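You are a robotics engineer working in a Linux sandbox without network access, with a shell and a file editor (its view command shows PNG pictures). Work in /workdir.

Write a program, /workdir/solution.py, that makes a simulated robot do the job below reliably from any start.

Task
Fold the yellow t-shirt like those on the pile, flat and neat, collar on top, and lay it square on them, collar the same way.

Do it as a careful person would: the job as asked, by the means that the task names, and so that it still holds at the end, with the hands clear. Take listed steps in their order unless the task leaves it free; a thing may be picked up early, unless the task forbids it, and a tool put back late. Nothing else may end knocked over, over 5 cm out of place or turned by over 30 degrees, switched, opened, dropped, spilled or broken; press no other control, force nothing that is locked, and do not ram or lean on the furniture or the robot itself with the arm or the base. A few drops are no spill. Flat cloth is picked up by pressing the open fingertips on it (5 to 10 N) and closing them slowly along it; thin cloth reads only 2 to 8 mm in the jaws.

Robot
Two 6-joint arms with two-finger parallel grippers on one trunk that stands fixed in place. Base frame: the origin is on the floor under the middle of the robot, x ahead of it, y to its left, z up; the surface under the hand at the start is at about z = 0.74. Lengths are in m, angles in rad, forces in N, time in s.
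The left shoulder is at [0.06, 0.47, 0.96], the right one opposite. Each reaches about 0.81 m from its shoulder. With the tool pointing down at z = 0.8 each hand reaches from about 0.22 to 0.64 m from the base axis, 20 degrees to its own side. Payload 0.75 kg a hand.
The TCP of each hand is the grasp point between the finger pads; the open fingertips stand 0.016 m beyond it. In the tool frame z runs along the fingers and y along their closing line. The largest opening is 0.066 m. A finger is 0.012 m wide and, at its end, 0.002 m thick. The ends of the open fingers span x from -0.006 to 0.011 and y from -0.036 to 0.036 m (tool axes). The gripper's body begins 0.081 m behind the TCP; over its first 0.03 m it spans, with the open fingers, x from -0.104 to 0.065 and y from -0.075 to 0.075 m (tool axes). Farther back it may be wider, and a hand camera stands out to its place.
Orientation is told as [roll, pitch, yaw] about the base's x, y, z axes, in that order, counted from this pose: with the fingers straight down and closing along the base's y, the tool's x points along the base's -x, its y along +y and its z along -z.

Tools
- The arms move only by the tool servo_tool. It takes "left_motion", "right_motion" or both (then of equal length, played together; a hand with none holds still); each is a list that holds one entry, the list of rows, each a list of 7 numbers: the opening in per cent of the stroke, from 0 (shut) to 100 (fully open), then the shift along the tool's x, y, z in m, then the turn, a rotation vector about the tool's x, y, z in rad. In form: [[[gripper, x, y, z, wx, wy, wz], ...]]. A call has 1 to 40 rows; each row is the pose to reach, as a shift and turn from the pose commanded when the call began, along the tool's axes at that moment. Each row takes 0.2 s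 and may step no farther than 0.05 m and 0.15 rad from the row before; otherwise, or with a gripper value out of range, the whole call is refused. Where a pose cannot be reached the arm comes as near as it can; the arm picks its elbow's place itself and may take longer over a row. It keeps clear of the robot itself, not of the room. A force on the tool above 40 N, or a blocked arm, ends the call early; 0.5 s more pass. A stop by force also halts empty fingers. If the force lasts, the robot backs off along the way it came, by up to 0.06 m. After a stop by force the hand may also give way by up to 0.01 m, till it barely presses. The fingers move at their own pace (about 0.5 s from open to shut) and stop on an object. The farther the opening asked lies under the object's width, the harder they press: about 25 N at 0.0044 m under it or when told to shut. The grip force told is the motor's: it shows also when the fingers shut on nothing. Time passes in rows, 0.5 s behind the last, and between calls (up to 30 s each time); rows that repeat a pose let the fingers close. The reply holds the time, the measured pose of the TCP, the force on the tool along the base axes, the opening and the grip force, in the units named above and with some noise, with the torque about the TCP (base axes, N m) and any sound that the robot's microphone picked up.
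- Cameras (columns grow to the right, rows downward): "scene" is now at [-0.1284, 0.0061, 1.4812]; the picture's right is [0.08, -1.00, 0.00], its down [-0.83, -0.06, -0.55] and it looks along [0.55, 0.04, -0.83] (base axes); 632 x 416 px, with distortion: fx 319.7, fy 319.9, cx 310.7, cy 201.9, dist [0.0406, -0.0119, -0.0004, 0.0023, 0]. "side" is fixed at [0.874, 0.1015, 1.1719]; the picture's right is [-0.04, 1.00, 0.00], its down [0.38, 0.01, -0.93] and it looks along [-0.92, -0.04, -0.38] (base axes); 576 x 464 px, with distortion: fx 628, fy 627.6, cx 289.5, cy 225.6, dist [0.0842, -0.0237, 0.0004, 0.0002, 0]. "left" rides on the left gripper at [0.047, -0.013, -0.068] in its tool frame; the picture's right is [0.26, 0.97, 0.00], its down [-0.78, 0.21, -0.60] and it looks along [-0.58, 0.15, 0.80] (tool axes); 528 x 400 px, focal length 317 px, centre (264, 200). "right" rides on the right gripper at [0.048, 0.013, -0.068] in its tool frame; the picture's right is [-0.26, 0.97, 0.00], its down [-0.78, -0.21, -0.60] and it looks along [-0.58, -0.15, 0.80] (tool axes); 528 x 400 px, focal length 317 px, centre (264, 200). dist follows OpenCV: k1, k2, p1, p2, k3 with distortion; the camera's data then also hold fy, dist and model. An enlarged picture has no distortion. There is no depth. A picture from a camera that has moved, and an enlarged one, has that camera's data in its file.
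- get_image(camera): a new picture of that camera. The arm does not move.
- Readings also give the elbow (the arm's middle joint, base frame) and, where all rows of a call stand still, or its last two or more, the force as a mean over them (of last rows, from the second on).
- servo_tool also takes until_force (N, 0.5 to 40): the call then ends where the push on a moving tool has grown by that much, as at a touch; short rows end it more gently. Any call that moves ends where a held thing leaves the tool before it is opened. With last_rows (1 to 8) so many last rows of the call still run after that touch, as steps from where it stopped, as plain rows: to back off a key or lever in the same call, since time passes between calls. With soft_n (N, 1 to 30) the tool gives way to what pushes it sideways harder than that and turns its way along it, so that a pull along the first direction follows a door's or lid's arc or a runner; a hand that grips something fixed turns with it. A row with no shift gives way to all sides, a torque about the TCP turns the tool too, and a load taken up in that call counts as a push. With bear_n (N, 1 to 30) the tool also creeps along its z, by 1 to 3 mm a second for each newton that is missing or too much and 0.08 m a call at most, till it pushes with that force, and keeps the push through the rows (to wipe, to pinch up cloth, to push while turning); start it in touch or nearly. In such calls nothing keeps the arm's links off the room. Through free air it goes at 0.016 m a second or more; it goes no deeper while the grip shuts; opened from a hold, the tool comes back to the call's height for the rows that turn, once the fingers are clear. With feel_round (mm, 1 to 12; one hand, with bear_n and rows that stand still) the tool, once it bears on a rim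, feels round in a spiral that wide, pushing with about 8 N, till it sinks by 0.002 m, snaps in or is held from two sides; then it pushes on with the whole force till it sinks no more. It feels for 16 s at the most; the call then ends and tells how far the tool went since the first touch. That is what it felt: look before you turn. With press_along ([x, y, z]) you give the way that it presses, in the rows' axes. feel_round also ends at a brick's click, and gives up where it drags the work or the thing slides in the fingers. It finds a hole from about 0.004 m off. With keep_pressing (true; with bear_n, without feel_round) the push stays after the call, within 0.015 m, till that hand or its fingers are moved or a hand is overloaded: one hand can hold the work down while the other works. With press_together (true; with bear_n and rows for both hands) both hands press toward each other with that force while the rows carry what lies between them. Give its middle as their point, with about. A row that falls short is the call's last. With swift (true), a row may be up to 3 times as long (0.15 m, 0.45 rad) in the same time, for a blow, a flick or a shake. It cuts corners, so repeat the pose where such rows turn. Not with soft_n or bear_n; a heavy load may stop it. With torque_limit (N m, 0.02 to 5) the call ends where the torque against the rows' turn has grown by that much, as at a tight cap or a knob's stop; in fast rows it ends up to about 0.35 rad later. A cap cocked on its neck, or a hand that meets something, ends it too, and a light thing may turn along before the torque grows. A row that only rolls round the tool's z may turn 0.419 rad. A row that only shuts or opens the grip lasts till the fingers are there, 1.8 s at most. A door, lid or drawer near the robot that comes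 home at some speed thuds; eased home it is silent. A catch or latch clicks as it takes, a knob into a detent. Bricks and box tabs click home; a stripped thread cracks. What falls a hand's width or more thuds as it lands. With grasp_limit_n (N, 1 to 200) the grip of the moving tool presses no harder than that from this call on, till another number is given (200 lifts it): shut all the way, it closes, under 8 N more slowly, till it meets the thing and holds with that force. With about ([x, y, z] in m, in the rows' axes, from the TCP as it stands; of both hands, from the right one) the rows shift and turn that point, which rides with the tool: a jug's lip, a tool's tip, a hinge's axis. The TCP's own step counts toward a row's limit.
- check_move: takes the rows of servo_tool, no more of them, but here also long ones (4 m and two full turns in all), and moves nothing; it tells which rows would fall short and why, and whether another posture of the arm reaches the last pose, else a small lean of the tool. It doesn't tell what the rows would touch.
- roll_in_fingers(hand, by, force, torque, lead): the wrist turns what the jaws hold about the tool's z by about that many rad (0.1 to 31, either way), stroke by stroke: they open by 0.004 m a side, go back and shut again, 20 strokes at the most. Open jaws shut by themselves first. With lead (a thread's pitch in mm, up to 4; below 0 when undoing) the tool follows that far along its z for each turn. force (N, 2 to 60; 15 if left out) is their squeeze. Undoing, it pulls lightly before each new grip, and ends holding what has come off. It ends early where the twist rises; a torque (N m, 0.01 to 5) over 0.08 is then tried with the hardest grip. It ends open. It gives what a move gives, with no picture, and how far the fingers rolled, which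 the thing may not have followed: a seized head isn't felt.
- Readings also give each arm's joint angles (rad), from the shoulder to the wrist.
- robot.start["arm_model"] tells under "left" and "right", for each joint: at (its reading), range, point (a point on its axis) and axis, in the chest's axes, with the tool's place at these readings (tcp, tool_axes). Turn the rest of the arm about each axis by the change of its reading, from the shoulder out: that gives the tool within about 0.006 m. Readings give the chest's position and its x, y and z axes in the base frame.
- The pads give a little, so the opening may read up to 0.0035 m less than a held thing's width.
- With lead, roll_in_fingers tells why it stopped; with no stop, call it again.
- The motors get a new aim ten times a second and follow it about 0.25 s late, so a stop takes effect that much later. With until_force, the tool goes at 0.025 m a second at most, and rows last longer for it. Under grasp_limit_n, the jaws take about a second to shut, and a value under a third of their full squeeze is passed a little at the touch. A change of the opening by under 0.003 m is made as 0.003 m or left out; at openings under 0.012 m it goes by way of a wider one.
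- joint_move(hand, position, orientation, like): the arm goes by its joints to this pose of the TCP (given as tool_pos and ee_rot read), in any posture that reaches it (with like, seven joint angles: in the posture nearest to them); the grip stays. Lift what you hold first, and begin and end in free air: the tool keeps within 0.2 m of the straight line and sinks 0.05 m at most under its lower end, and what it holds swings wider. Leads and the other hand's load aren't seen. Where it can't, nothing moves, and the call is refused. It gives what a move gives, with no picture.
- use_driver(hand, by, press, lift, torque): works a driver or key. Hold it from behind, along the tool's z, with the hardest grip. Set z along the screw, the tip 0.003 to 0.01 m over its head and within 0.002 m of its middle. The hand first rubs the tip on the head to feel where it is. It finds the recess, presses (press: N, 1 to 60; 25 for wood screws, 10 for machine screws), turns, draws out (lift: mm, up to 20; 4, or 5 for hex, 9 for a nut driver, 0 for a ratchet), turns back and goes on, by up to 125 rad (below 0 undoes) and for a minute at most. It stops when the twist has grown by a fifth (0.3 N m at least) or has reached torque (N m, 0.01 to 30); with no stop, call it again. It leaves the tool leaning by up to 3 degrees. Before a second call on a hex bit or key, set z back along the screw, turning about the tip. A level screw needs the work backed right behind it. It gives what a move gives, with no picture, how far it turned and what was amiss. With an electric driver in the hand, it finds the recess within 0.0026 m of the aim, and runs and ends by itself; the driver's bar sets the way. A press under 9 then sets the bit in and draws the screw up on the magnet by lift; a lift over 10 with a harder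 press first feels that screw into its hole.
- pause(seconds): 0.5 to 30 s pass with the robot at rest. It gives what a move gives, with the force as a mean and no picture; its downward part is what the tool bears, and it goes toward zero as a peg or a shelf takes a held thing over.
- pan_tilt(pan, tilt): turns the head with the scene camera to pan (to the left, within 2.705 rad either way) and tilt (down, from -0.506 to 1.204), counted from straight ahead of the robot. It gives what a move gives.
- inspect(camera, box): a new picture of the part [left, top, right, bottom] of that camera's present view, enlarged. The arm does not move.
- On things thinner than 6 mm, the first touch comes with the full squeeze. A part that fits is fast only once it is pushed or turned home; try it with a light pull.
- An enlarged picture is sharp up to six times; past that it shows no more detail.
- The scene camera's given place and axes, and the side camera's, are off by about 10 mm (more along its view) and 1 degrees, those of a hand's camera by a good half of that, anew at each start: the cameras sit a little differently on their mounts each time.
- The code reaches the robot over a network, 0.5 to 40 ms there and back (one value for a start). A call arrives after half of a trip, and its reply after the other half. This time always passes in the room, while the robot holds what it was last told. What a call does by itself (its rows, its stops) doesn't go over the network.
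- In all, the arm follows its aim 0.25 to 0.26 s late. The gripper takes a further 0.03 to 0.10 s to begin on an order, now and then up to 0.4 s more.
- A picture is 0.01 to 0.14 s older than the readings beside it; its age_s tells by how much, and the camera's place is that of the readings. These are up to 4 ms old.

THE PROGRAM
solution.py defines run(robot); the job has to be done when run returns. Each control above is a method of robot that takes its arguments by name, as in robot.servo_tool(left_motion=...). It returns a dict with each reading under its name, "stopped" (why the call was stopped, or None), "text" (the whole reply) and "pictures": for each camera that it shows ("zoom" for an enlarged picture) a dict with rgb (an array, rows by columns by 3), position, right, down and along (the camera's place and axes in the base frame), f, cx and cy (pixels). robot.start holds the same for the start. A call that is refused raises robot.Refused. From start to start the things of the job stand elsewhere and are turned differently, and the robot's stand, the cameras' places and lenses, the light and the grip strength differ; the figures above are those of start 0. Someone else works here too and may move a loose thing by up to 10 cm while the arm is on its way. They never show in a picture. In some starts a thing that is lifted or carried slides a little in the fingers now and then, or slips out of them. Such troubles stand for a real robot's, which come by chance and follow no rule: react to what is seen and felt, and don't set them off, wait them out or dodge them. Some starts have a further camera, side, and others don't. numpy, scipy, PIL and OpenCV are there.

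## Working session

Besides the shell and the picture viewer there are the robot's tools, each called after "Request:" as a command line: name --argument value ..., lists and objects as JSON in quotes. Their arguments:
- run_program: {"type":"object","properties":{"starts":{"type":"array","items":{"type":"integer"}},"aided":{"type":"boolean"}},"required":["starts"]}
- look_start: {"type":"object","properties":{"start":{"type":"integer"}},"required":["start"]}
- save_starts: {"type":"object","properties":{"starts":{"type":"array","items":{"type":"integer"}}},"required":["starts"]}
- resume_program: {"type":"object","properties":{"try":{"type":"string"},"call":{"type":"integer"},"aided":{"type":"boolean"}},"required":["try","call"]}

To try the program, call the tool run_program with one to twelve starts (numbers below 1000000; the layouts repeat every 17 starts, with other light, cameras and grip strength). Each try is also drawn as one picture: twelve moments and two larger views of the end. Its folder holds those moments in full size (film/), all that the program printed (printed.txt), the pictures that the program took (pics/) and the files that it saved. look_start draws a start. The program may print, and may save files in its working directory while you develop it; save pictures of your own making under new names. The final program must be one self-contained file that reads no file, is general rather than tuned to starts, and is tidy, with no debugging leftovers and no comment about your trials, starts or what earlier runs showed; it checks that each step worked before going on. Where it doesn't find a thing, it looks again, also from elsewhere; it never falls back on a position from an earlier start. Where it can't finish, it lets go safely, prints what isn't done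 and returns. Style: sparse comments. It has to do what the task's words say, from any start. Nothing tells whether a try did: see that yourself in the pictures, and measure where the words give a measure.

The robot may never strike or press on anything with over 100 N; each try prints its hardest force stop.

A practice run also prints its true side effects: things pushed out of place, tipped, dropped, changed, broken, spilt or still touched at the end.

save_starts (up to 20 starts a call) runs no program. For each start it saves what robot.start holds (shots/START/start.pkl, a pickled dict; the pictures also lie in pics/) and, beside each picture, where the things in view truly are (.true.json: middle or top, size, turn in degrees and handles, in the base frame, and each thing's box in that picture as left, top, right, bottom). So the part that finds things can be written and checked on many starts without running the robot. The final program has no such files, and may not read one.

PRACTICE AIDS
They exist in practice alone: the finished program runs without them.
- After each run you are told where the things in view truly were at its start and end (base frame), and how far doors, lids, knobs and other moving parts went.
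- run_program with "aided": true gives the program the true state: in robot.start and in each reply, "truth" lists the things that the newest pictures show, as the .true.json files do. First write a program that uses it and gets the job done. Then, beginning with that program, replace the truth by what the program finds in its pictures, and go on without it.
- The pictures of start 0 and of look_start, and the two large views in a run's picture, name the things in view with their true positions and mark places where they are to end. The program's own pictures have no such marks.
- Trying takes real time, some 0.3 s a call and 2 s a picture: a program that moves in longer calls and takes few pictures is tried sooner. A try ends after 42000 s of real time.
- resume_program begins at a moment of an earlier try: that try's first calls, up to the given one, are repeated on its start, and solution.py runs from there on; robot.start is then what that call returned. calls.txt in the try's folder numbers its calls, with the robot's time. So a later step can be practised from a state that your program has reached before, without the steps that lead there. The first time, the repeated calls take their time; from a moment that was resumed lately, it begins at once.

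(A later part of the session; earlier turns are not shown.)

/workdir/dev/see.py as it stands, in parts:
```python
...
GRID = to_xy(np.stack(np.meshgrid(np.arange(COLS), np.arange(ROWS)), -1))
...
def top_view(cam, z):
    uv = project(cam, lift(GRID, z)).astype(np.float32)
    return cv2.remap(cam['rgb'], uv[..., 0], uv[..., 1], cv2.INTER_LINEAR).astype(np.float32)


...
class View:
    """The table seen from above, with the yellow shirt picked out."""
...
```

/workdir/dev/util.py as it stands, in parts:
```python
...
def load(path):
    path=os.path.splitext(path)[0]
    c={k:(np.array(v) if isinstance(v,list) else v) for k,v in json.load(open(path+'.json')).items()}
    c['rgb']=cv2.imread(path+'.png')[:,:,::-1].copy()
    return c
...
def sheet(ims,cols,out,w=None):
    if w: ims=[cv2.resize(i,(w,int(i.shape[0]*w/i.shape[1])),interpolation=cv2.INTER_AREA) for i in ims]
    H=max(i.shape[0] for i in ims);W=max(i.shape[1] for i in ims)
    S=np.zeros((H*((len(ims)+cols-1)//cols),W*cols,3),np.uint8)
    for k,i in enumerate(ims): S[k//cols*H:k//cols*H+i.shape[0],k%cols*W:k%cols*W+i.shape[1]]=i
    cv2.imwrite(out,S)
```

```bash
cd /workdir/dev; cat shape.py; cat cs.py; cat pg.py; cat dry.py; cat mk.sh fin.sh; ls
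```

```text
# Half the outline of the shirt lying flat: along it from the back of the neck, and across it.
HALF = A([0, 0], [0.013, 0.053], [-0.033, 0.137], [-0.104, 0.249], [-0.188, 0.195], [-0.175, 0.16], [-0.415, 0.158])
CUFF, HEM = HALF[3], HALF[6]
SHAPE = np.vstack([HALF, HALF[:0:-1] * (1, -1)])
FOLDED = A(0.229, 0.189)
BOX = A([0.5, 0.5], [-0.5, 0.5], [-0.5, -0.5], [0.5, -0.5])


def traced(corners, gap=0.012):
    """Points along a polygon that runs anticlockwise, and their outward normals."""
    points, normals = [], []
    for a, b in zip(corners, np.roll(corners, -1, 0)):
        n = max(1, round(np.linalg.norm(b - a) / gap))
        points += [a + (b - a) * (k + 0.5) / n for k in range(n)]
        normals += [unit(A(b[1] - a[1], a[0] - b[0]))] * n
    return np.array(points), np.array(normals)


RIM, RIM_OUT = traced(SHAPE)
TOP, BOTTOM = RIM[:, 0] > -0.24, RIM[:, 0] < -0.29
SHOULDERS = (RIM[:, 0] > -0.065) & (abs(RIM[:, 1]) < 0.185)
YOKE = (RIM[:, 0] > -0.04) & (abs(RIM[:, 1]) < 0.11)


def spin(angle):
    return A([np.cos(angle), -np.sin(angle)], [np.sin(angle), np.cos(angle)])


class Frame:
    """A place and direction on the table."""

    def __init__(self, origin, angle):
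        self.origin, self.angle = np.asarray(origin, float), float(wrap(angle))

    def __call__(self, local):
        return self.origin + np.asarray(local, float) @ spin(self.angle).T

    def local(self, xy):
        return (np.asarray(xy, float) - self.origin) @ spin(self.angle)


class Match:
    """The pose in which a part of the flat shirt's outline best fits the outline that is seen."""

    def __init__(self, view, part, guess=None):
        self.view = view
        self.tree = cKDTree(np.c_[view.edge, 0.02 * view.normal])
        guesses = [Frame(guess(A(u, 0)), guess.angle) for u in (0, -0.01, -0.02)] if guess else self.guesses(part)
        self.frame = max((self.refined(f, part) for f in guesses), key=lambda f: self.near(f)[0][part].sum())
        self.fit = self.near(self.frame)[0]
        self.score = self.fit[part].mean()

    def guesses(self, part):
        found, view = [], self.view
        edge, normal = view.edge[::3], view.normal[::3]
        for angle in np.arange(0, 2 * np.pi, 0.1):
            i, j = np.nonzero(RIM_OUT[part] @ spin(angle).T @ normal.T > 0.93)
            cell = np.floor((edge[j] - (RIM[part] @ spin(angle).T)[i] - view.centre) / 0.008 + 80).astype(int).clip(0, 159)
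            votes = cv2.GaussianBlur(np.bincount(cell @ (160, 1), minlength=160 * 160).reshape(160, 160).astype(np.float32), (0, 0), 1)
            found.append((votes.max(), Frame(view.centre + (np.array(divmod(votes.argmax(), 160)) - 79.5) * 0.008, angle)))
        return [frame for _, frame in sorted(found, key=lambda f: -f[0])[:14]]

    def near(self, frame):
        gap, j = self.tree.query(np.c_[frame(RIM), 0.02 * RIM_OUT @ spin(frame.angle).T])
        return np.exp(-(gap / 0.014) ** 4), self.view.edge[j]

    def refined(self, frame, part):
        for _ in range(8):
            weight, seen = self.near(frame)
            weight = np.sqrt(weight * part)
            miss = ((frame.local(seen) - RIM) * RIM_OUT).sum(1)
            rate = np.c_[RIM_OUT, RIM[:, 0] * RIM_OUT[:, 1] - RIM[:, 1] * RIM_OUT[:, 0]] * weight[:, None]
            move = np.linalg.solve(rate.T @ rate + np.diag([0.3, 0.3, 0.01]), rate.T @ (miss * weight))
            frame = Frame(frame(move[:2]), frame.angle + move[2])
        return frame


def rectangle(mask, about=None):
    """Frame and size of the rectangle that an area fills; it points along the longer side, or nearest to about."""
    points = GRID[mask]
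    angles = np.arange(-np.pi / 2, np.pi / 2, 0.01) if about is None else about + np.arange(-0.75, 0.75, 0.01)
    spans = np.array([np.diff(np.percentile(points[::3] @ spin(a), (2, 98), axis=0), axis=0)[0] for a in angles])
    angle = angles[np.argmin(spans.prod(1) + (about is None) * (spans[:, 0] < spans[:, 1]))]
    lo, hi = np.percentile(points @ spin(angle), (0.2, 99.8), axis=0)
    return Frame(spin(angle) @ (lo + hi) / 2, angle), hi - lo + 2 * RES


def gap_to(frame, xy):
    """How far points lie outside the pile with this frame; inside it is below zero."""
    out = abs(frame.local(xy)) - FOLDED / 2
    return np.linalg.norm(np.maximum(out, 0), axis=-1) + np.minimum(out.max(-1), 0)


def reach_out(view, frame, side, station, band=0.01):
    """How far the cloth reaches to one side (1 or -1) of the frame's axis at a station along it."""
    u, v = frame.local(view.edge).T
    return (side * v)[abs(u - station) < band].max(initial=0)


class Pile:
    """The top shirt of the pile: its frame points from its middle to its collar."""

    def __init__(self, im, table):
        warm = colours(im)[0]
        red = im[..., 0]
        pale = table & ~warm & (im.min(2) > 0.62 * im.max(2)) & (red > 0.6 * np.percentile(red[table & ~warm], 99.5))
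        pale = biggest(opened(pale, 4))
        self.found = pale.sum() * RES ** 2 > 0.012
        if self.found:
            mask = hull(biggest(opened(table & ~warm & (red > 0.7 * np.median(red[pale])), 1), pale))
            self.frame, self.size = rectangle(mask)
            picture = self.frame.local(GRID[warm & mask])
            self.found = len(picture) > 100 and (abs(self.size - FOLDED) < 0.035).all()
            log('   pile size', self.size.round(3), len(picture))  #D
        if self.found and picture[:, 0].mean() > 0:
            self.frame = Frame(self.frame.origin, self.frame.angle + np.pi)


class Bundle:
    """The folded shirt: its frame points from its middle to its collar, roughly toward the angle about."""

    def __init__(self, view, about):
        self.mask = biggest(view.mask & hull(biggest(opened(view.yellow & view.mask, 2))))
        self.edge = outline(self.mask)
        self.frame, self.size = rectangle(self.mask, about)
        self.picture = self.frame.local(GRID[view.print & self.mask])

    def flaw(self):
        stations = np.arange(0.015 - self.size[0] / 2, self.size[0] / 2 - 0.03, 0.01)
        sides = [[reach_out(self, self.frame, s, u, 0.005) for u in stations] for s in (1, -1)]
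        fill = self.mask.sum() * RES ** 2 / self.size.prod()
        log('   bundle', self.frame.origin.round(3), round(np.degrees(self.frame.angle)), self.size.round(3), 'fill', round(fill, 3), 'out', [round(max(s) - np.median(s), 3) for s in sides], 'print', len(self.picture), self.picture.mean(0).round(3) if len(self.picture) else '')  #D
        if (abs(self.size - FOLDED) > 0.023).any():
            return 'the folded shirt is not the size of the others'
        if fill < 0.85 or max(max(side) - np.median(side) for side in sides) > 0.014:
            return 'the folded shirt is not square'
        if len(self.picture) < 300 or abs(self.picture[:, 1].mean()) > 0.022:
            return 'the front does not show in the middle'
from util import *
log=lambda *a: None
exec(open('see.py').read()); exec(open('shape.py').read())
rows=[]
for k in range(1000,1060):
    cam=load(f'../shots/{k}/pics/000_scene.png'); T=json.load(open(f'../shots/{k}/pics/000_scene.true.json'))['things']
    im=top_view(cam,0.775); y=[t for t in T if 'yellow' in t['name']]; w=[t for t in T if 'white' in t['name']]
    if not y or not w: continue
    ym=np.linalg.norm(GRID-y[0]['centre'][:2],axis=2)<0.045; Y=im[ym]; Y=Y[Y.sum(1)>np.percentile(Y.sum(1),60)]
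    f=Frame(w[0]['centre'][:2],np.radians(w[0]['yaw']+90)); L=f.local(GRID)
    W=im[(abs(L[...,0]-0.03)<0.03)&(abs(L[...,1])<0.07)]; P=im[np.hypot(L[...,0]+0.07,L[...,1])<0.018]
    G=im[(abs(GRID[...,0]-0.45)<0.1)&(abs(GRID[...,1]+0.15)<0.04)]
    rows.append((k,*[np.median(v,0).astype(int) for v in (Y,W,P,G)]))
hue=lambda c:(c[1]-c[2])/max(c[0]-c[2],1)
chroma=lambda c:3*((c[0]+c[1])/2-c[2])/max(c.sum(),1)
rows.sort(key=lambda r:r[1].sum())
for k,Y,W,P,G in rows[:6]+rows[-14:]: print(k,'Y',Y,'%.2f %.2f'%(hue(Y),chroma(Y)),'W',W,'%.2f'%chroma(W),'P',P,'%.2f %.2f'%(hue(P),chroma(P)),'T',G,'%.2f'%chroma(G))
print('white chroma',sorted(round(chroma(r[2]),2) for r in rows)[-6:],'yellow hue',sorted(round(hue(r[1]),2) for r in rows)[:6],'print hue',sorted(round(hue(r[3]),2) for r in rows)[-6:])
from util import *
log=lambda *a: None
exec(open('see.py').read()); exec(open('shape.py').read())
for d in sorted(glob.glob('/workdir/runs/01[234]_start*')):
    try: fix=np.array(json.load(open(sorted(glob.glob(d+'/v*_state.json'))[0]))['fix'])
    except Exception as e: print(d,e); continue
    fs=sorted(glob.glob(d+'/pics/*.png')); sc=[f for f in fs if 'scene' in f and int(os.path.basename(f)[:3])>15]
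    e=Eyes.__new__(Eyes); e.fix=fix; e.wide=load(sc[0]); e.whole=lambda:e.fixed(e.wide); e.find_table()
    z=PILE_TOP-0.007; tb=e.over_table(z)
    p=Pile(top_view(e.whole(),z),tb)
    zf=[f for f in fs if 'zoom' in f and f>sc[0]][0]
    q=Pile(top_view(e.fixed(load(zf)),z),tb)
    print(os.path.basename(d),p.found,getattr(p,'size',A(0)).round(3),q.found,getattr(q,'size',A(0)).round(3), q.frame.origin.round(3) if hasattr(q,'frame') else '', round(np.degrees(q.frame.angle)) if hasattr(q,'frame') else '')
"""Dry run of the whole job on drawn views: dry.py START[:mode]..."""
import sys,os,time; sys.path.insert(0,'/workdir/dev')
from fake import *
import cv2
os.makedirs('/tmp/fake',exist_ok=True); os.chdir('/tmp/fake')
sp=importlib.util.spec_from_file_location('sol','/workdir/solution.py'); m=importlib.util.module_from_spec(sp); sp.loader.exec_module(m)
A=m.A
DEV=hasattr(m,'keep')
if DEV:
    m.shot=m.keep=m.st=m.close=m.tr=lambda *a:None
    m.log=lambda *a: print('      ',*a) if a[0] in ('   push','hem end','FLAW','FAILED','on pile','tuck') else None
def draw(poly,ink=None):
    im=np.zeros((m.ROWS,m.COLS,3),np.uint8); im[:]=(80,110,150); cv2.fillPoly(im,[np.round(m.to_px(poly)).astype(np.int32)],(220,180,60))
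    if ink is not None: cv2.fillPoly(im,[np.round(m.to_px(ink)).astype(np.int32)],(220,110,40))
    return m.View(im.astype(np.float32),np.ones(im.shape[:2],bool))
def box(a,b,w=0.088): return A([a,w],[b,w],[b,-w],[a,-w])
class World:
    pass
def trial(k,mode):
    f=Fake(k); f.mod=m; m.VARIANT=0
    j=m.Job(f); j.calibrate=lambda:None; j.eyes.left_edge=0.6; W=World()
    T=([t for t in json.load(open(f'/workdir/shots/{k}/pics/000_scene.true.json'))['things'] if 'white' in t['name']]+[{'centre':[0.41,-0.449],'yaw':-60}])[0]
    W.pile=home=m.Frame(T['centre'][:2],np.radians(T['yaw']+90)); W.views=[]; W.on=False; W.tries=0
    def pile(glance=False):
        p=m.Pile.__new__(m.Pile); p.found=not W.on; p.frame=W.pile; return p
    j.eyes.pile=pile
    size=A(0.215,0.195)
    def bundle(fr): return draw(fr(m.BOX*size),fr(m.BOX*(0.07,0.08)))
    def shirt(z):
        if W.on: return bundle(m.Frame(W.pile(A(0.05 if mode=='redo' and W.tries==1 else 0,0)),W.pile.angle))
        return W.views.pop(0) if len(W.views)>1 else W.views[0]
    j.eyes.shirt=shirt
    def hook(name,before=None,after=None):
        fn=getattr(j,name)
        def g(*a,**kw):
            print('--',name,round(f.r['t'],1))
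            if before: before(*a)
            r=fn(*a,**kw)
            if after: after(*a)
            return r
        setattr(j,name,g)
    def pre_spread():
        W.tries+=1; j.pile=W.pile; near,far=j.lane(); W.fr=m.Frame(far-0.405*m.unit(far-near),m.heading(near-far))
        heap=draw(A([0.3,0.0],[0.5,0.0],[0.5,0.2],[0.3,0.2])); long=draw(A([0.33,-0.02],[0.39,-0.04],[0.5,0.42],[0.42,0.44]))
        W.views=([heap,long] if mode else [])+[draw(m.Frame((0.11,0.05),np.pi)(m.SHAPE)),draw(W.fr(m.SHAPE))]; j.front_faces_me=lambda:False
    def pre_sides(fr):
        one=draw(fr(np.c_[m.SHAPE[:,0],m.SHAPE[:,1].clip(-0.088,0.2)])); strip=draw(fr(box(0,-0.415)))
        ear=draw(fr(A([0,0.088],[-0.33,0.088],[-0.415,0.15],[-0.415,-0.088],[0,-0.088])))
        W.views=[draw(fr(m.SHAPE)),one,one,strip]+([ear] if mode else [])+[strip]
    def pre_half(v,fr):
        W.views=[draw(fr(box(-0.05,-0.4))),bundle(m.Frame(fr(A(-0.335,0)),fr.angle+np.pi))]
    def post_push(h,tips,turns,leans):
        P=W.P; i=np.argmin(abs(P.tracks(m.as_complex(W.pile.origin),np.exp(1j*W.pile.angle))[2]-m.as_complex(tips)).sum(1))
        pl,fa=P.tracks(m.as_complex(W.pile.origin),np.exp(1j*W.pile.angle))[:2]
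        W.pile=m.Frame(m.as_xy(pl[i,-1])+0.004*np.random.randn(2),np.angle(fa[i,-1])+0.03*np.random.randn())
    def pre_slide(find,goal,pushes,sq): W.P=pushes
    def on(*a): W.on=True
    def pre_clear():
        pin=j.pinch
        def p2(*a,**k): pin(*a,**k); W.on=False; j.pinch=pin; W.views=[draw(A([0.45,0.25],[0.6,0.25],[0.6,0.45],[0.45,0.45]))]
        j.pinch=p2
    hook('spread',pre_spread); hook('fold_sides',pre_sides); hook('fold_half',pre_half); hook('push',None,post_push); hook('slide_pile',pre_slide)
    hook('draw_onto_pile',None,on); hook('clear_up',pre_clear); hook('return_pile')
    if DEV: m.V=lambda n:{'tries':3,'high':1.0}[n]; m.layout=lambda r:0
    J=m.Job; m.Job=lambda r:j
    try: m.run(f)
    finally: m.Job=J
    print('   end t',round(f.r['t']),'off',(W.pile.origin-home.origin).round(3),round(np.degrees(W.pile.angle-home.angle)))
np.random.seed(0)
for arg in sys.argv[1:]:
    k,_,mode=arg.partition(':'); print('=====',arg); trial(int(k),mode)
#!/bin/bash
# usage: mk.sh file...   (concatenated into solution.py)
cd /workdir/dev; cat "$@" > ../solution.py; python3 -m py_compile ../solution.py && echo built
#!/bin/bash
cd /workdir/dev; cat core.py see.py shape.py act.py push.py job.py | grep -v '#D$' | python3 -c "
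import sys,re
s=sys.stdin.read()
s=re.sub(r'\n{4,}','\n\n\n',s); s=re.sub(r'\n\n\n(    )',r'\n\n\1',s)
open('../solution.py','w').write(s)"; python3 -m py_compile ../solution.py && echo built; python3 -m pyflakes ../solution.py 2>/dev/null
act.py
act_007.py
act_011.py
act_012.py
act_013.py
act_014.py
act_019.py
act_020.py
act_old.py
big.py
cal_test.py
core.py
core_019.py
core_020.py
corners.py
cs.py
d3.py
dry.py
e1.py
fake.py
fin.sh
ik.py
job.py
job_007.py
job_011.py
job_012.py
job_013.py
job_014.py
job_018.py
job_020.py
jp.py
land.py
m0.png
m1.png
mk.sh
mont.py
mt.py
pg.py
piles.py
planb.py
pr.py
pt.py
push.py
push_019.py
push_020.py
r1.py
r2.py
refit.py
s.png
s1.png
see.py
see_019.py
see_020.py
seq.py
shape.py
shape_019.py
shape_020.py
sheet.py
sol_007.py
sol_011.py
sol_012.py
sol_014.py
tm.py
tt.py
util.py
x.py
x_old.py
zp.py
zz.py
```

```bash
cd /workdir/runs; ls | tail -15; grep -v '^     \|^down\|^shut' 020_start59/log.txt | cut -c1-150 | head -120
```

```text
017_start43
018_start43
019_start43
020_start51
020_start52
020_start54
020_start56
020_start57
020_start58
020_start59
020_start61
020_start62
020_start63
020_start64
020_start65
calibration [0.8 0.6 0.7 0.3 0.7 0.4 1.6 0.4] [-11. -10.   6.  -2. -16.  -1.   1.   1.  -1.  -0.]
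   pile size [0.225 0.184] 1564
   pile size [0.222 0.186] 1545
pile [ 0.51096269 -0.36511395] 15.424234304071568
v01_spread area 0.0318
[]
   pile size [0.223 0.184] 1565
hem score 0.47
sleeve score 0.58
v02_spread area 0.0548
length 0.4179433665369949
   span 0.408 got 0.408
   span 0.443 got 0.428
   span 0.478 got 0.450
v03_spread area 0.0564
['ends']
   pile size [0.224 0.186] 1564
hem score 0.62
sleeve score 0.7
v04_spread area 0.0423
length 0.2948048979930032
v05_spread area 0.0425
['ends', 'drawn']
   pile size [0.224 0.184] 1561
hem score 0.61
sleeve score 0.62
v06_spread area 0.0606
length 0.44787190922015474
   span 0.436 got 0.434
   span 0.471 got 0.463
   span 0.506 got 0.490
   span 0.541 got 0.511
v07_spread area 0.0697
['ends', 'drawn', 'ends']
   pile size [0.223 0.186] 1563
hem score 0.7
sleeve score 0.73
   span 0.259 got 0.253
   span 0.294 got 0.274
v08_spread area 0.1086
['ends', 'drawn', 'ends', 'pair']
   pile size [0.224 0.186] 1565
hem score 0.77
sleeve score 0.76
v09_spread area 0.0602
length 0.4544124778107975
   span 0.442 got 0.440
   span 0.477 got 0.469
   span 0.512 got 0.493
v10_spread area 0.0872
['ends', 'drawn', 'ends', 'pair', 'ends']
   pile size [0.223 0.184] 1561
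hem score 0.66
sleeve score 0.96
   span 0.390 got 0.389
   span 0.425 got 0.414
   span 0.460 got 0.441
v11_spread area 0.1103
['ends', 'drawn', 'ends', 'pair', 'ends', 'pair']
   pile size [0.225 0.184] 1560
hem score 0.99
sleeve score 0.79
   span 0.295 got 0.291
print share 0.12036363636363637
v12_lay_by_hem area 0.0903
   span 0.294 got 0.290
laid t=183.3 real=4912  
v13_spread area 0.1123
flat score 0.47 yoke 0.92 [0.304 0.019] 177
v14_spread area 0.1118
['ends', 'drawn', 'ends', 'pair', 'ends', 'pair', 'hem']
FAILED the shirt would not lie flat
```

```bash
cd /workdir/dev; cat big.py zz.py util.py; python3 big.py 020 'spread' 5 380 59
```

```text
"""big.py RUN regex cols w starts...: crops around the cloth."""
from util import *
import re
exec(open('/workdir/dev/see.py').read())
def tile(f,w,span=0.54):
    if f.endswith('.jpg'):
        im=cv2.imread(f); m=opened(colours(im[:,:,::-1].astype(np.float32))[1],2); m=biggest(m); q=np.argwhere(m)
        c=(q.min(0)+q.max(0))//2 if len(q) else (200,300); r=int(max(75,np.ptp(q,axis=0).max()*0.7)) if len(q) else 200
        im=cv2.getRectSubPix(im,(2*r,2*r),(float(c[1]),float(c[0])))
    else:
        im=cv2.imread(f); J=json.load(open(f[:-8]+'.json')); T=J['truth']
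        m=biggest(opened(colours(im[:,:,::-1].astype(np.float32))[1],2)); q=np.argwhere(m); c=(q.min(0)+q.max(0))//2; r=int(max(80,np.ptp(q,axis=0).max()*0.56))
        for gx in np.arange(0.2,0.9,0.05):
            for gy in np.arange(-0.7,0.7,0.05): im[tuple(np.round(to_px((gx,gy))).astype(int)[::-1])]=255
        if T:
            for p,k in zip(T['own_corners']+[T['neck']],[(255,0,0),(255,0,0),(0,0,255),(0,0,255),(255,0,255)]): cv2.circle(im,tuple(np.round(to_px(p[:2])).astype(int)),1,k,-1)
        for p in J['marks']: cv2.drawMarker(im,tuple(to_px(p[:2]).astype(int)),(255,255,255),1,6,1)
        im=cv2.getRectSubPix(im,(2*r,2*r),(float(c[1]),float(c[0])))
    o=cv2.resize(im,(w,w),interpolation=cv2.INTER_CUBIC)
    cv2.putText(o,re.search(r'(\d+)_start(\d+)',f).expand(r'\1/\2 ')+os.path.basename(f).replace('_raw','')[1:-4],(2,14),0,.5,(255,255,255),1)
    return o
if __name__=='__main__':
    run,pat,cols,w=sys.argv[1],sys.argv[2],int(sys.argv[3]),int(sys.argv[4]); ims=[]
    for k in sys.argv[5:] or sorted({int(d.split('start')[1]) for d in glob.glob(f'/workdir/runs/{run}_start*')}):
        fs=sorted(glob.glob(f'/workdir/runs/{run}_start{k}/v*_raw.png')+glob.glob(f'/workdir/runs/{run}_start{k}/[vw]*.jpg'),key=lambda f:os.path.basename(f)[1:])
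        ims+=[tile(f,w) for f in fs if re.search(pat,os.path.basename(f))]
    sheet(ims,cols,'/workdir/dev/s.png')
"""zz.py RUN regex cols w starts...: any jpgs, uncropped."""
from util import *
import re
run,pat,cols,w=sys.argv[1],sys.argv[2],int(sys.argv[3]),int(sys.argv[4]); ims=[]
for k in sys.argv[5:]:
    for f in sorted(glob.glob(f'/workdir/runs/{run}_start{k}/*.jpg'),key=lambda f:os.path.basename(f)[1:]):
        b=os.path.basename(f)
        if re.search(pat,b):
            im=cv2.imread(f); s=min(w/im.shape[1],w*0.62/im.shape[0]); im=cv2.resize(im,None,fx=s,fy=s,interpolation=cv2.INTER_AREA)
            o=np.zeros((int(w*0.62)+1,w+1,3),np.uint8); o[:im.shape[0],:im.shape[1]]=im
            cv2.putText(o,f'{k} {b[:-4]}',(2,14),0,.5,(255,255,255),1); ims.append(o)
sheet(ims,cols,'/workdir/dev/s.png')
import json,numpy as np,cv2,glob,sys,os
sys.path.insert(0,'/workdir/dev')
from core import *
def load(path):
    path=os.path.splitext(path)[0]
    c={k:(np.array(v) if isinstance(v,list) else v) for k,v in json.load(open(path+'.json')).items()}
    c['rgb']=cv2.imread(path+'.png')[:,:,::-1].copy()
    return c
def top(c,x=(0.15,1.05),y=(-0.85,0.85),res=0.002,z=0.74,grid=0.1):
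    X,Y=np.meshgrid(np.arange(x[1],x[0],-res),np.arange(y[1],y[0],-res),indexing='ij')
    uv=project(c,np.stack([X,Y,X*0+z],-1)).astype(np.float32)
    im=cv2.remap(c['rgb'],uv[...,0],uv[...,1],cv2.INTER_LINEAR)[:,:,::-1].copy()
    if grid:
        for gx in np.arange(-1,1.2,grid):
            r=int(round((x[1]-gx)/res)); cv2.putText(im,'%.2f'%gx,(0,r),0,.35,(255,255,255))
            for gy in np.arange(-1,1.2,grid):
                q=int(round((y[1]-gy)/res)); cv2.drawMarker(im,(q,r),(255,255,255),0,5)
                cv2.putText(im,'%.1f'%gy,(q,10),0,.35,(255,255,255))
    return im
def sheet(ims,cols,out,w=None):
    if w: ims=[cv2.resize(i,(w,int(i.shape[0]*w/i.shape[1])),interpolation=cv2.INTER_AREA) for i in ims]
    H=max(i.shape[0] for i in ims);W=max(i.shape[1] for i in ims)
    S=np.zeros((H*((len(ims)+cols-1)//cols),W*cols,3),np.uint8)
    for k,i in enumerate(ims): S[k//cols*H:k//cols*H+i.shape[0],k%cols*W:k%cols*W+i.shape[1]]=i
    cv2.imwrite(out,S)
```

View /workdir/dev/s.png

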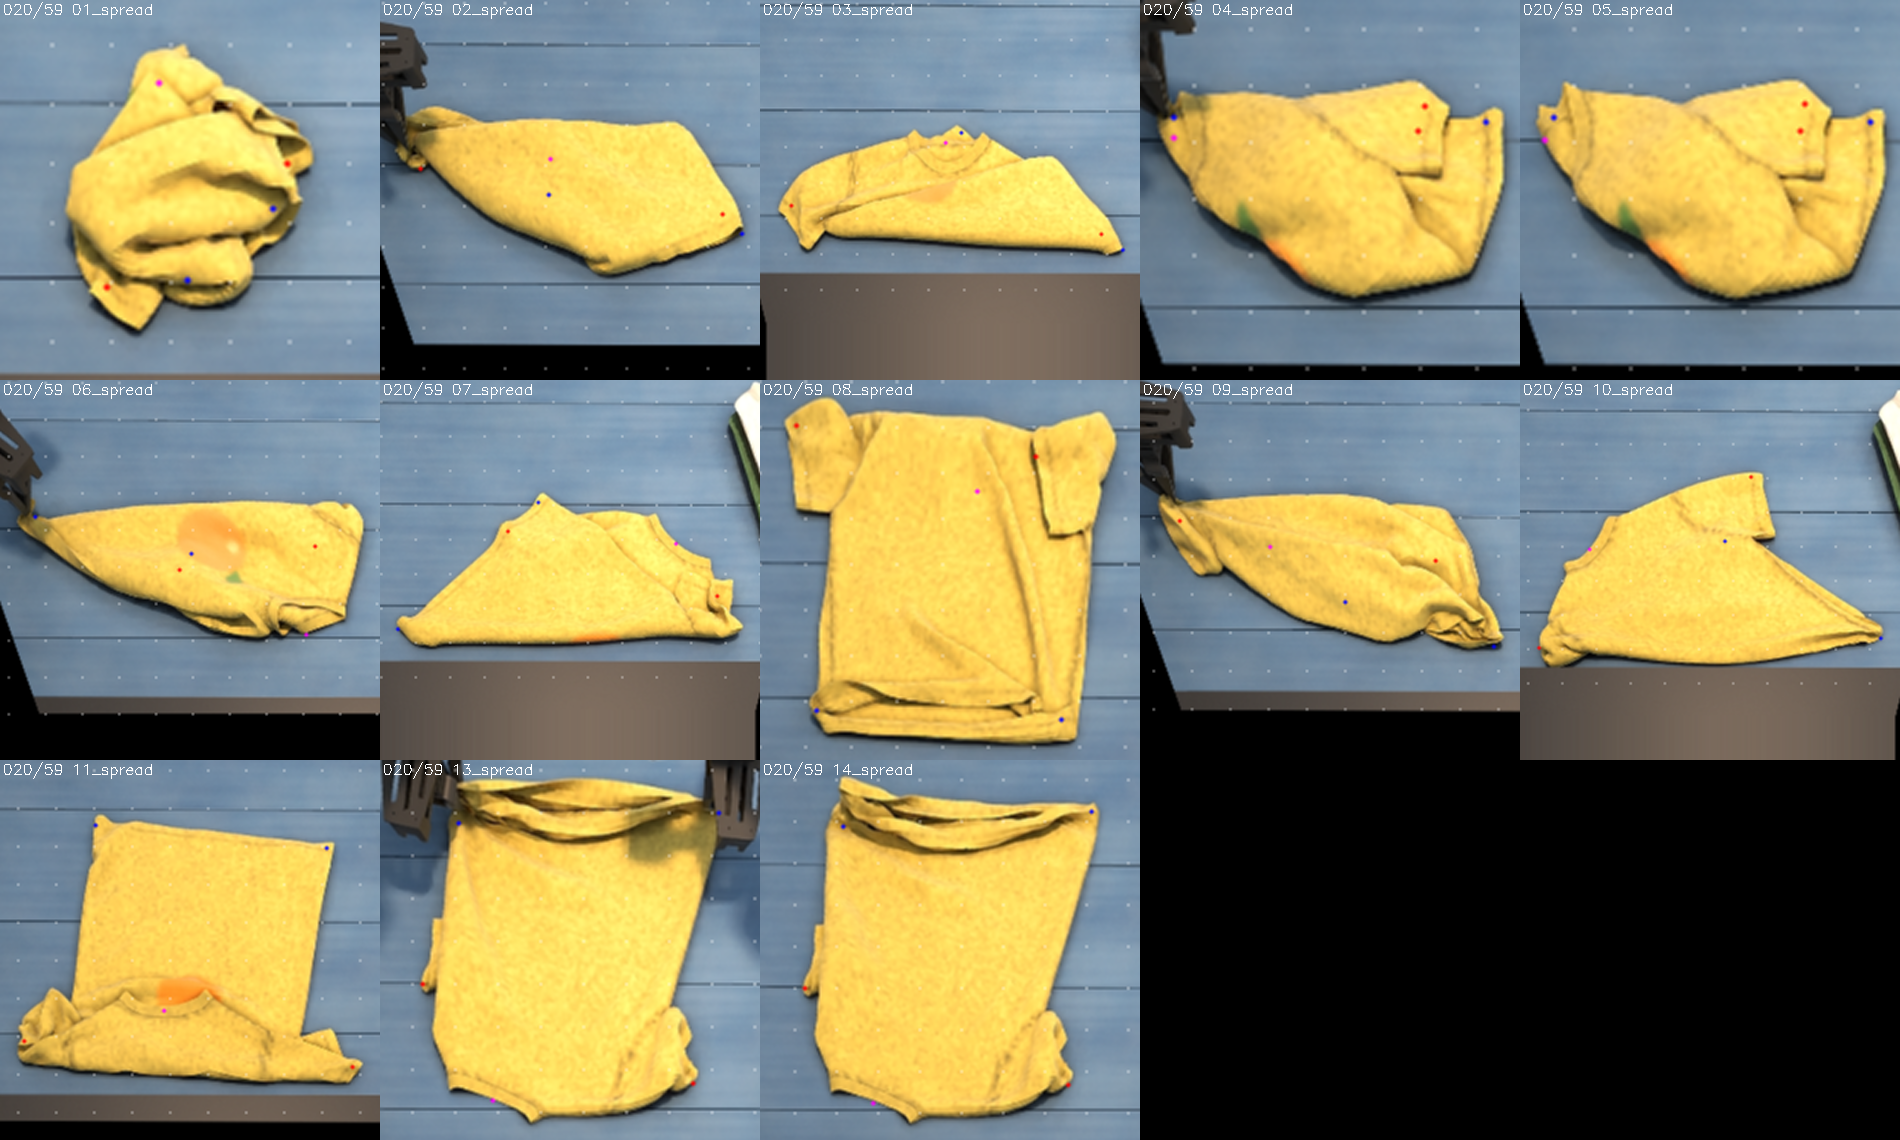

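```bash
cd /workdir/dev; cat > hp.py <<'E'
from util import *
log=lambda *a: None
exec(open('see.py').read()); exec(open('shape.py').read())
ims=[]
for k in (51,52,54,56,57,58,61,62,63,64):
    f=sorted(glob.glob(f'/workdir/runs/020_start{k}/v*_bundle_raw.png'))[0]
    im=cv2.imread(f)[:,:,::-1].astype(np.float32)
    v=View(im,(GRID[...,0]>0.2)&(GRID[...,1]>-0.2)&(GRID[...,1]<0.4))
    r,g,b=np.moveaxis(cv2.GaussianBlur(im,(0,0),0.8)+1,-1,0)
    h1=g/r; h2=(g-b)/np.maximum(r-b,1)
    m=v.mask
    print(k,np.median(im[m],0),'g/r',np.percentile(h1[m],(2,5,10,50,70)).round(2),'hue',np.percentile(h2[m],(2,5,10,50,70)).round(2),v.print.sum())
    c=np.argwhere(m).mean(0).astype(int); s=np.s_[c[0]-75:c[0]+75,c[1]-75:c[1]+75]
    t=lambda h:cv2.cvtColor((np.clip((h-np.median(h[m])+0.3)/0.4,0,1)*255*m).astype(np.uint8),8)
    ims.append(np.vstack([im[s][:,:,::-1].astype(np.uint8),t(h1)[s],t(h2)[s]]))
sheet(ims,10,'s.png')
E
python3 hp.py
```

```text
51 [238. 184.  83.] g/r [0.6  0.62 0.64 0.8  0.8 ] hue [0.49 0.5  0.51 0.68 0.69] 1482
52 [221. 170.  78.] g/r [0.56 0.58 0.62 0.8  0.8 ] hue [0.45 0.46 0.5  0.67 0.68] 1295
54 [221. 175.  79.] g/r [0.56 0.6  0.66 0.82 0.83] hue [0.46 0.48 0.53 0.71 0.72] 1132
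56 [217. 183.  84.] g/r [0.64 0.65 0.69 0.87 0.87] hue [0.51 0.52 0.55 0.78 0.78] 1301
57 [245. 192.  85.] g/r [0.66 0.67 0.68 0.81 0.82] hue [0.51 0.52 0.53 0.7  0.72] 1297
58 [254. 180.  76.] g/r [0.59 0.6  0.62 0.73 0.74] hue [0.49 0.5  0.51 0.61 0.62] 551
61 [231. 178.  80.] g/r [0.59 0.62 0.63 0.8  0.81] hue [0.46 0.48 0.49 0.69 0.7 ] 1446
62 [247. 198.  87.] g/r [0.58 0.61 0.65 0.83 0.84] hue [0.48 0.5  0.52 0.73 0.74] 1341
63 [248. 189.  88.] g/r [0.62 0.66 0.68 0.78 0.79] hue [0.49 0.5  0.52 0.66 0.67] 445
64 [254. 213. 109.] g/r [0.75 0.76 0.78 0.85 0.87] hue [0.56 0.57 0.59 0.74 0.77] 0
```

View /workdir/dev/s.png

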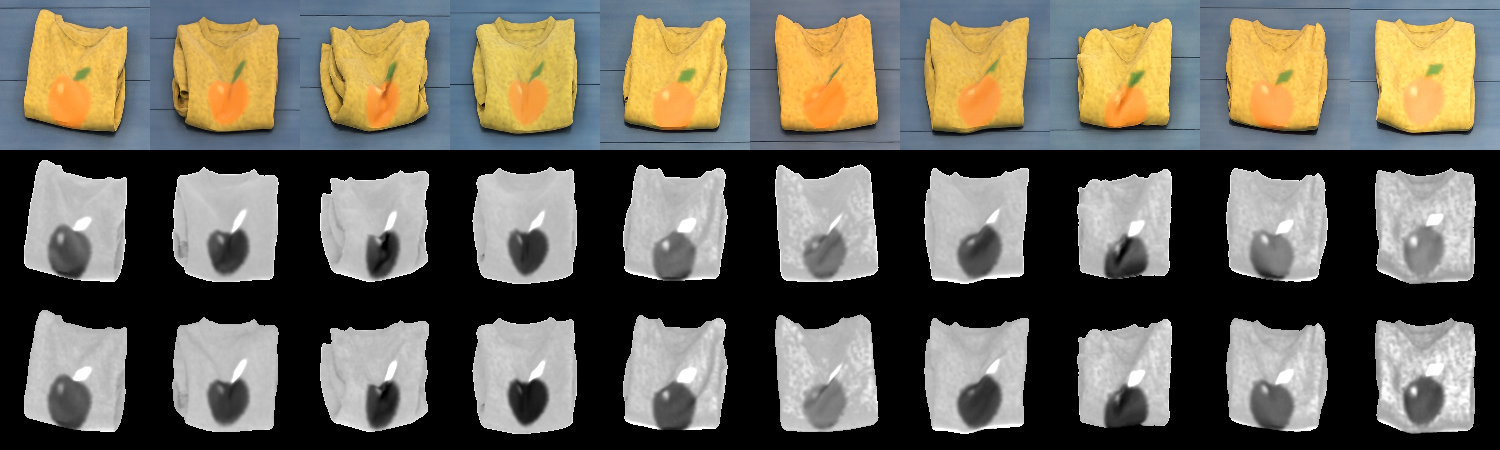

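```bash
cd /workdir/dev; cat > hp.py <<'E'
from util import *
log=lambda *a: None
exec(open('see.py').read()); exec(open('shape.py').read())
ims=[]
L=[]
for k in (52,56,58,63,64):
    f=sorted(glob.glob(f'/workdir/runs/020_start{k}/v*_bundle_raw.png'))[0]
    L.append((k,cv2.imread(f)[:,:,::-1].astype(np.float32)))
for k in range(1000,1060):
    im=top_view(load(f'../shots/{k}/pics/000_scene.png'),0.76)
    v=View(im,(GRID[...,0]>0.2)&(GRID[...,1]>-0.15)&(GRID[...,1]<0.4)&(GRID[...,0]<0.8))
    if v.found and np.percentile(im[v.mask][:,1],70)>215: L.append((k,im))
for k,im in L[:16]:
    v=View(im,(GRID[...,0]>0.2)&(GRID[...,1]>-0.15)&(GRID[...,1]<0.4)&(GRID[...,0]<0.8))
    r,g,b=np.moveaxis(cv2.GaussianBlur(im,(0,0),0.8)+1,-1,0)
    h1=1-b/g; h2=(g-b)/np.maximum(r-b,1)
    m=v.mask
    print(k,np.median(im[m],0),'1-b/g',np.percentile(h1[m],(2,5,10,50,70)).round(2),'hue',np.percentile(h2[m],(2,5,10,50,70)).round(2),v.print.sum())
    c=np.argwhere(m).mean(0).astype(int); s=np.s_[c[0]-75:c[0]+75,c[1]-75:c[1]+75]
    t=lambda h,a=1:cv2.cvtColor((np.clip((a*(h-np.median(h[m]))+0.3)/0.4,0,1)*255*m).astype(np.uint8),8)
    ims.append(np.vstack([im[s][:,:,::-1].astype(np.uint8),t(h1,2)[s],t(h2)[s]]))
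sheet(ims,8,'s.png',230)
E
python3 hp.py
```

```text
52 [221. 170.  78.] 1-b/g [0.37 0.43 0.47 0.54 0.56] hue [0.45 0.46 0.5  0.67 0.68] 1295
56 [217. 183.  84.] 1-b/g [0.38 0.44 0.46 0.53 0.55] hue [0.51 0.52 0.55 0.78 0.78] 1301
58 [254. 180.  76.] 1-b/g [0.36 0.47 0.52 0.58 0.59] hue [0.49 0.5  0.51 0.61 0.62] 551
63 [248. 189.  88.] 1-b/g [0.35 0.45 0.48 0.53 0.55] hue [0.49 0.5  0.52 0.66 0.67] 445
64 [254. 213. 109.] 1-b/g [0.35 0.4  0.42 0.49 0.5 ] hue [0.56 0.57 0.59 0.74 0.77] 0
1001 [239. 202.  93.] 1-b/g [0.32 0.37 0.43 0.54 0.56] hue [0.69 0.7  0.71 0.75 0.78] 0
1030 [251. 214.  97.] 1-b/g [0.32 0.37 0.44 0.54 0.57] hue [0.64 0.65 0.66 0.77 0.84] 74
1053 [252. 229. 109.] 1-b/g [0.32 0.37 0.4  0.51 0.55] hue [0.69 0.7  0.71 0.85 0.94] 127
```

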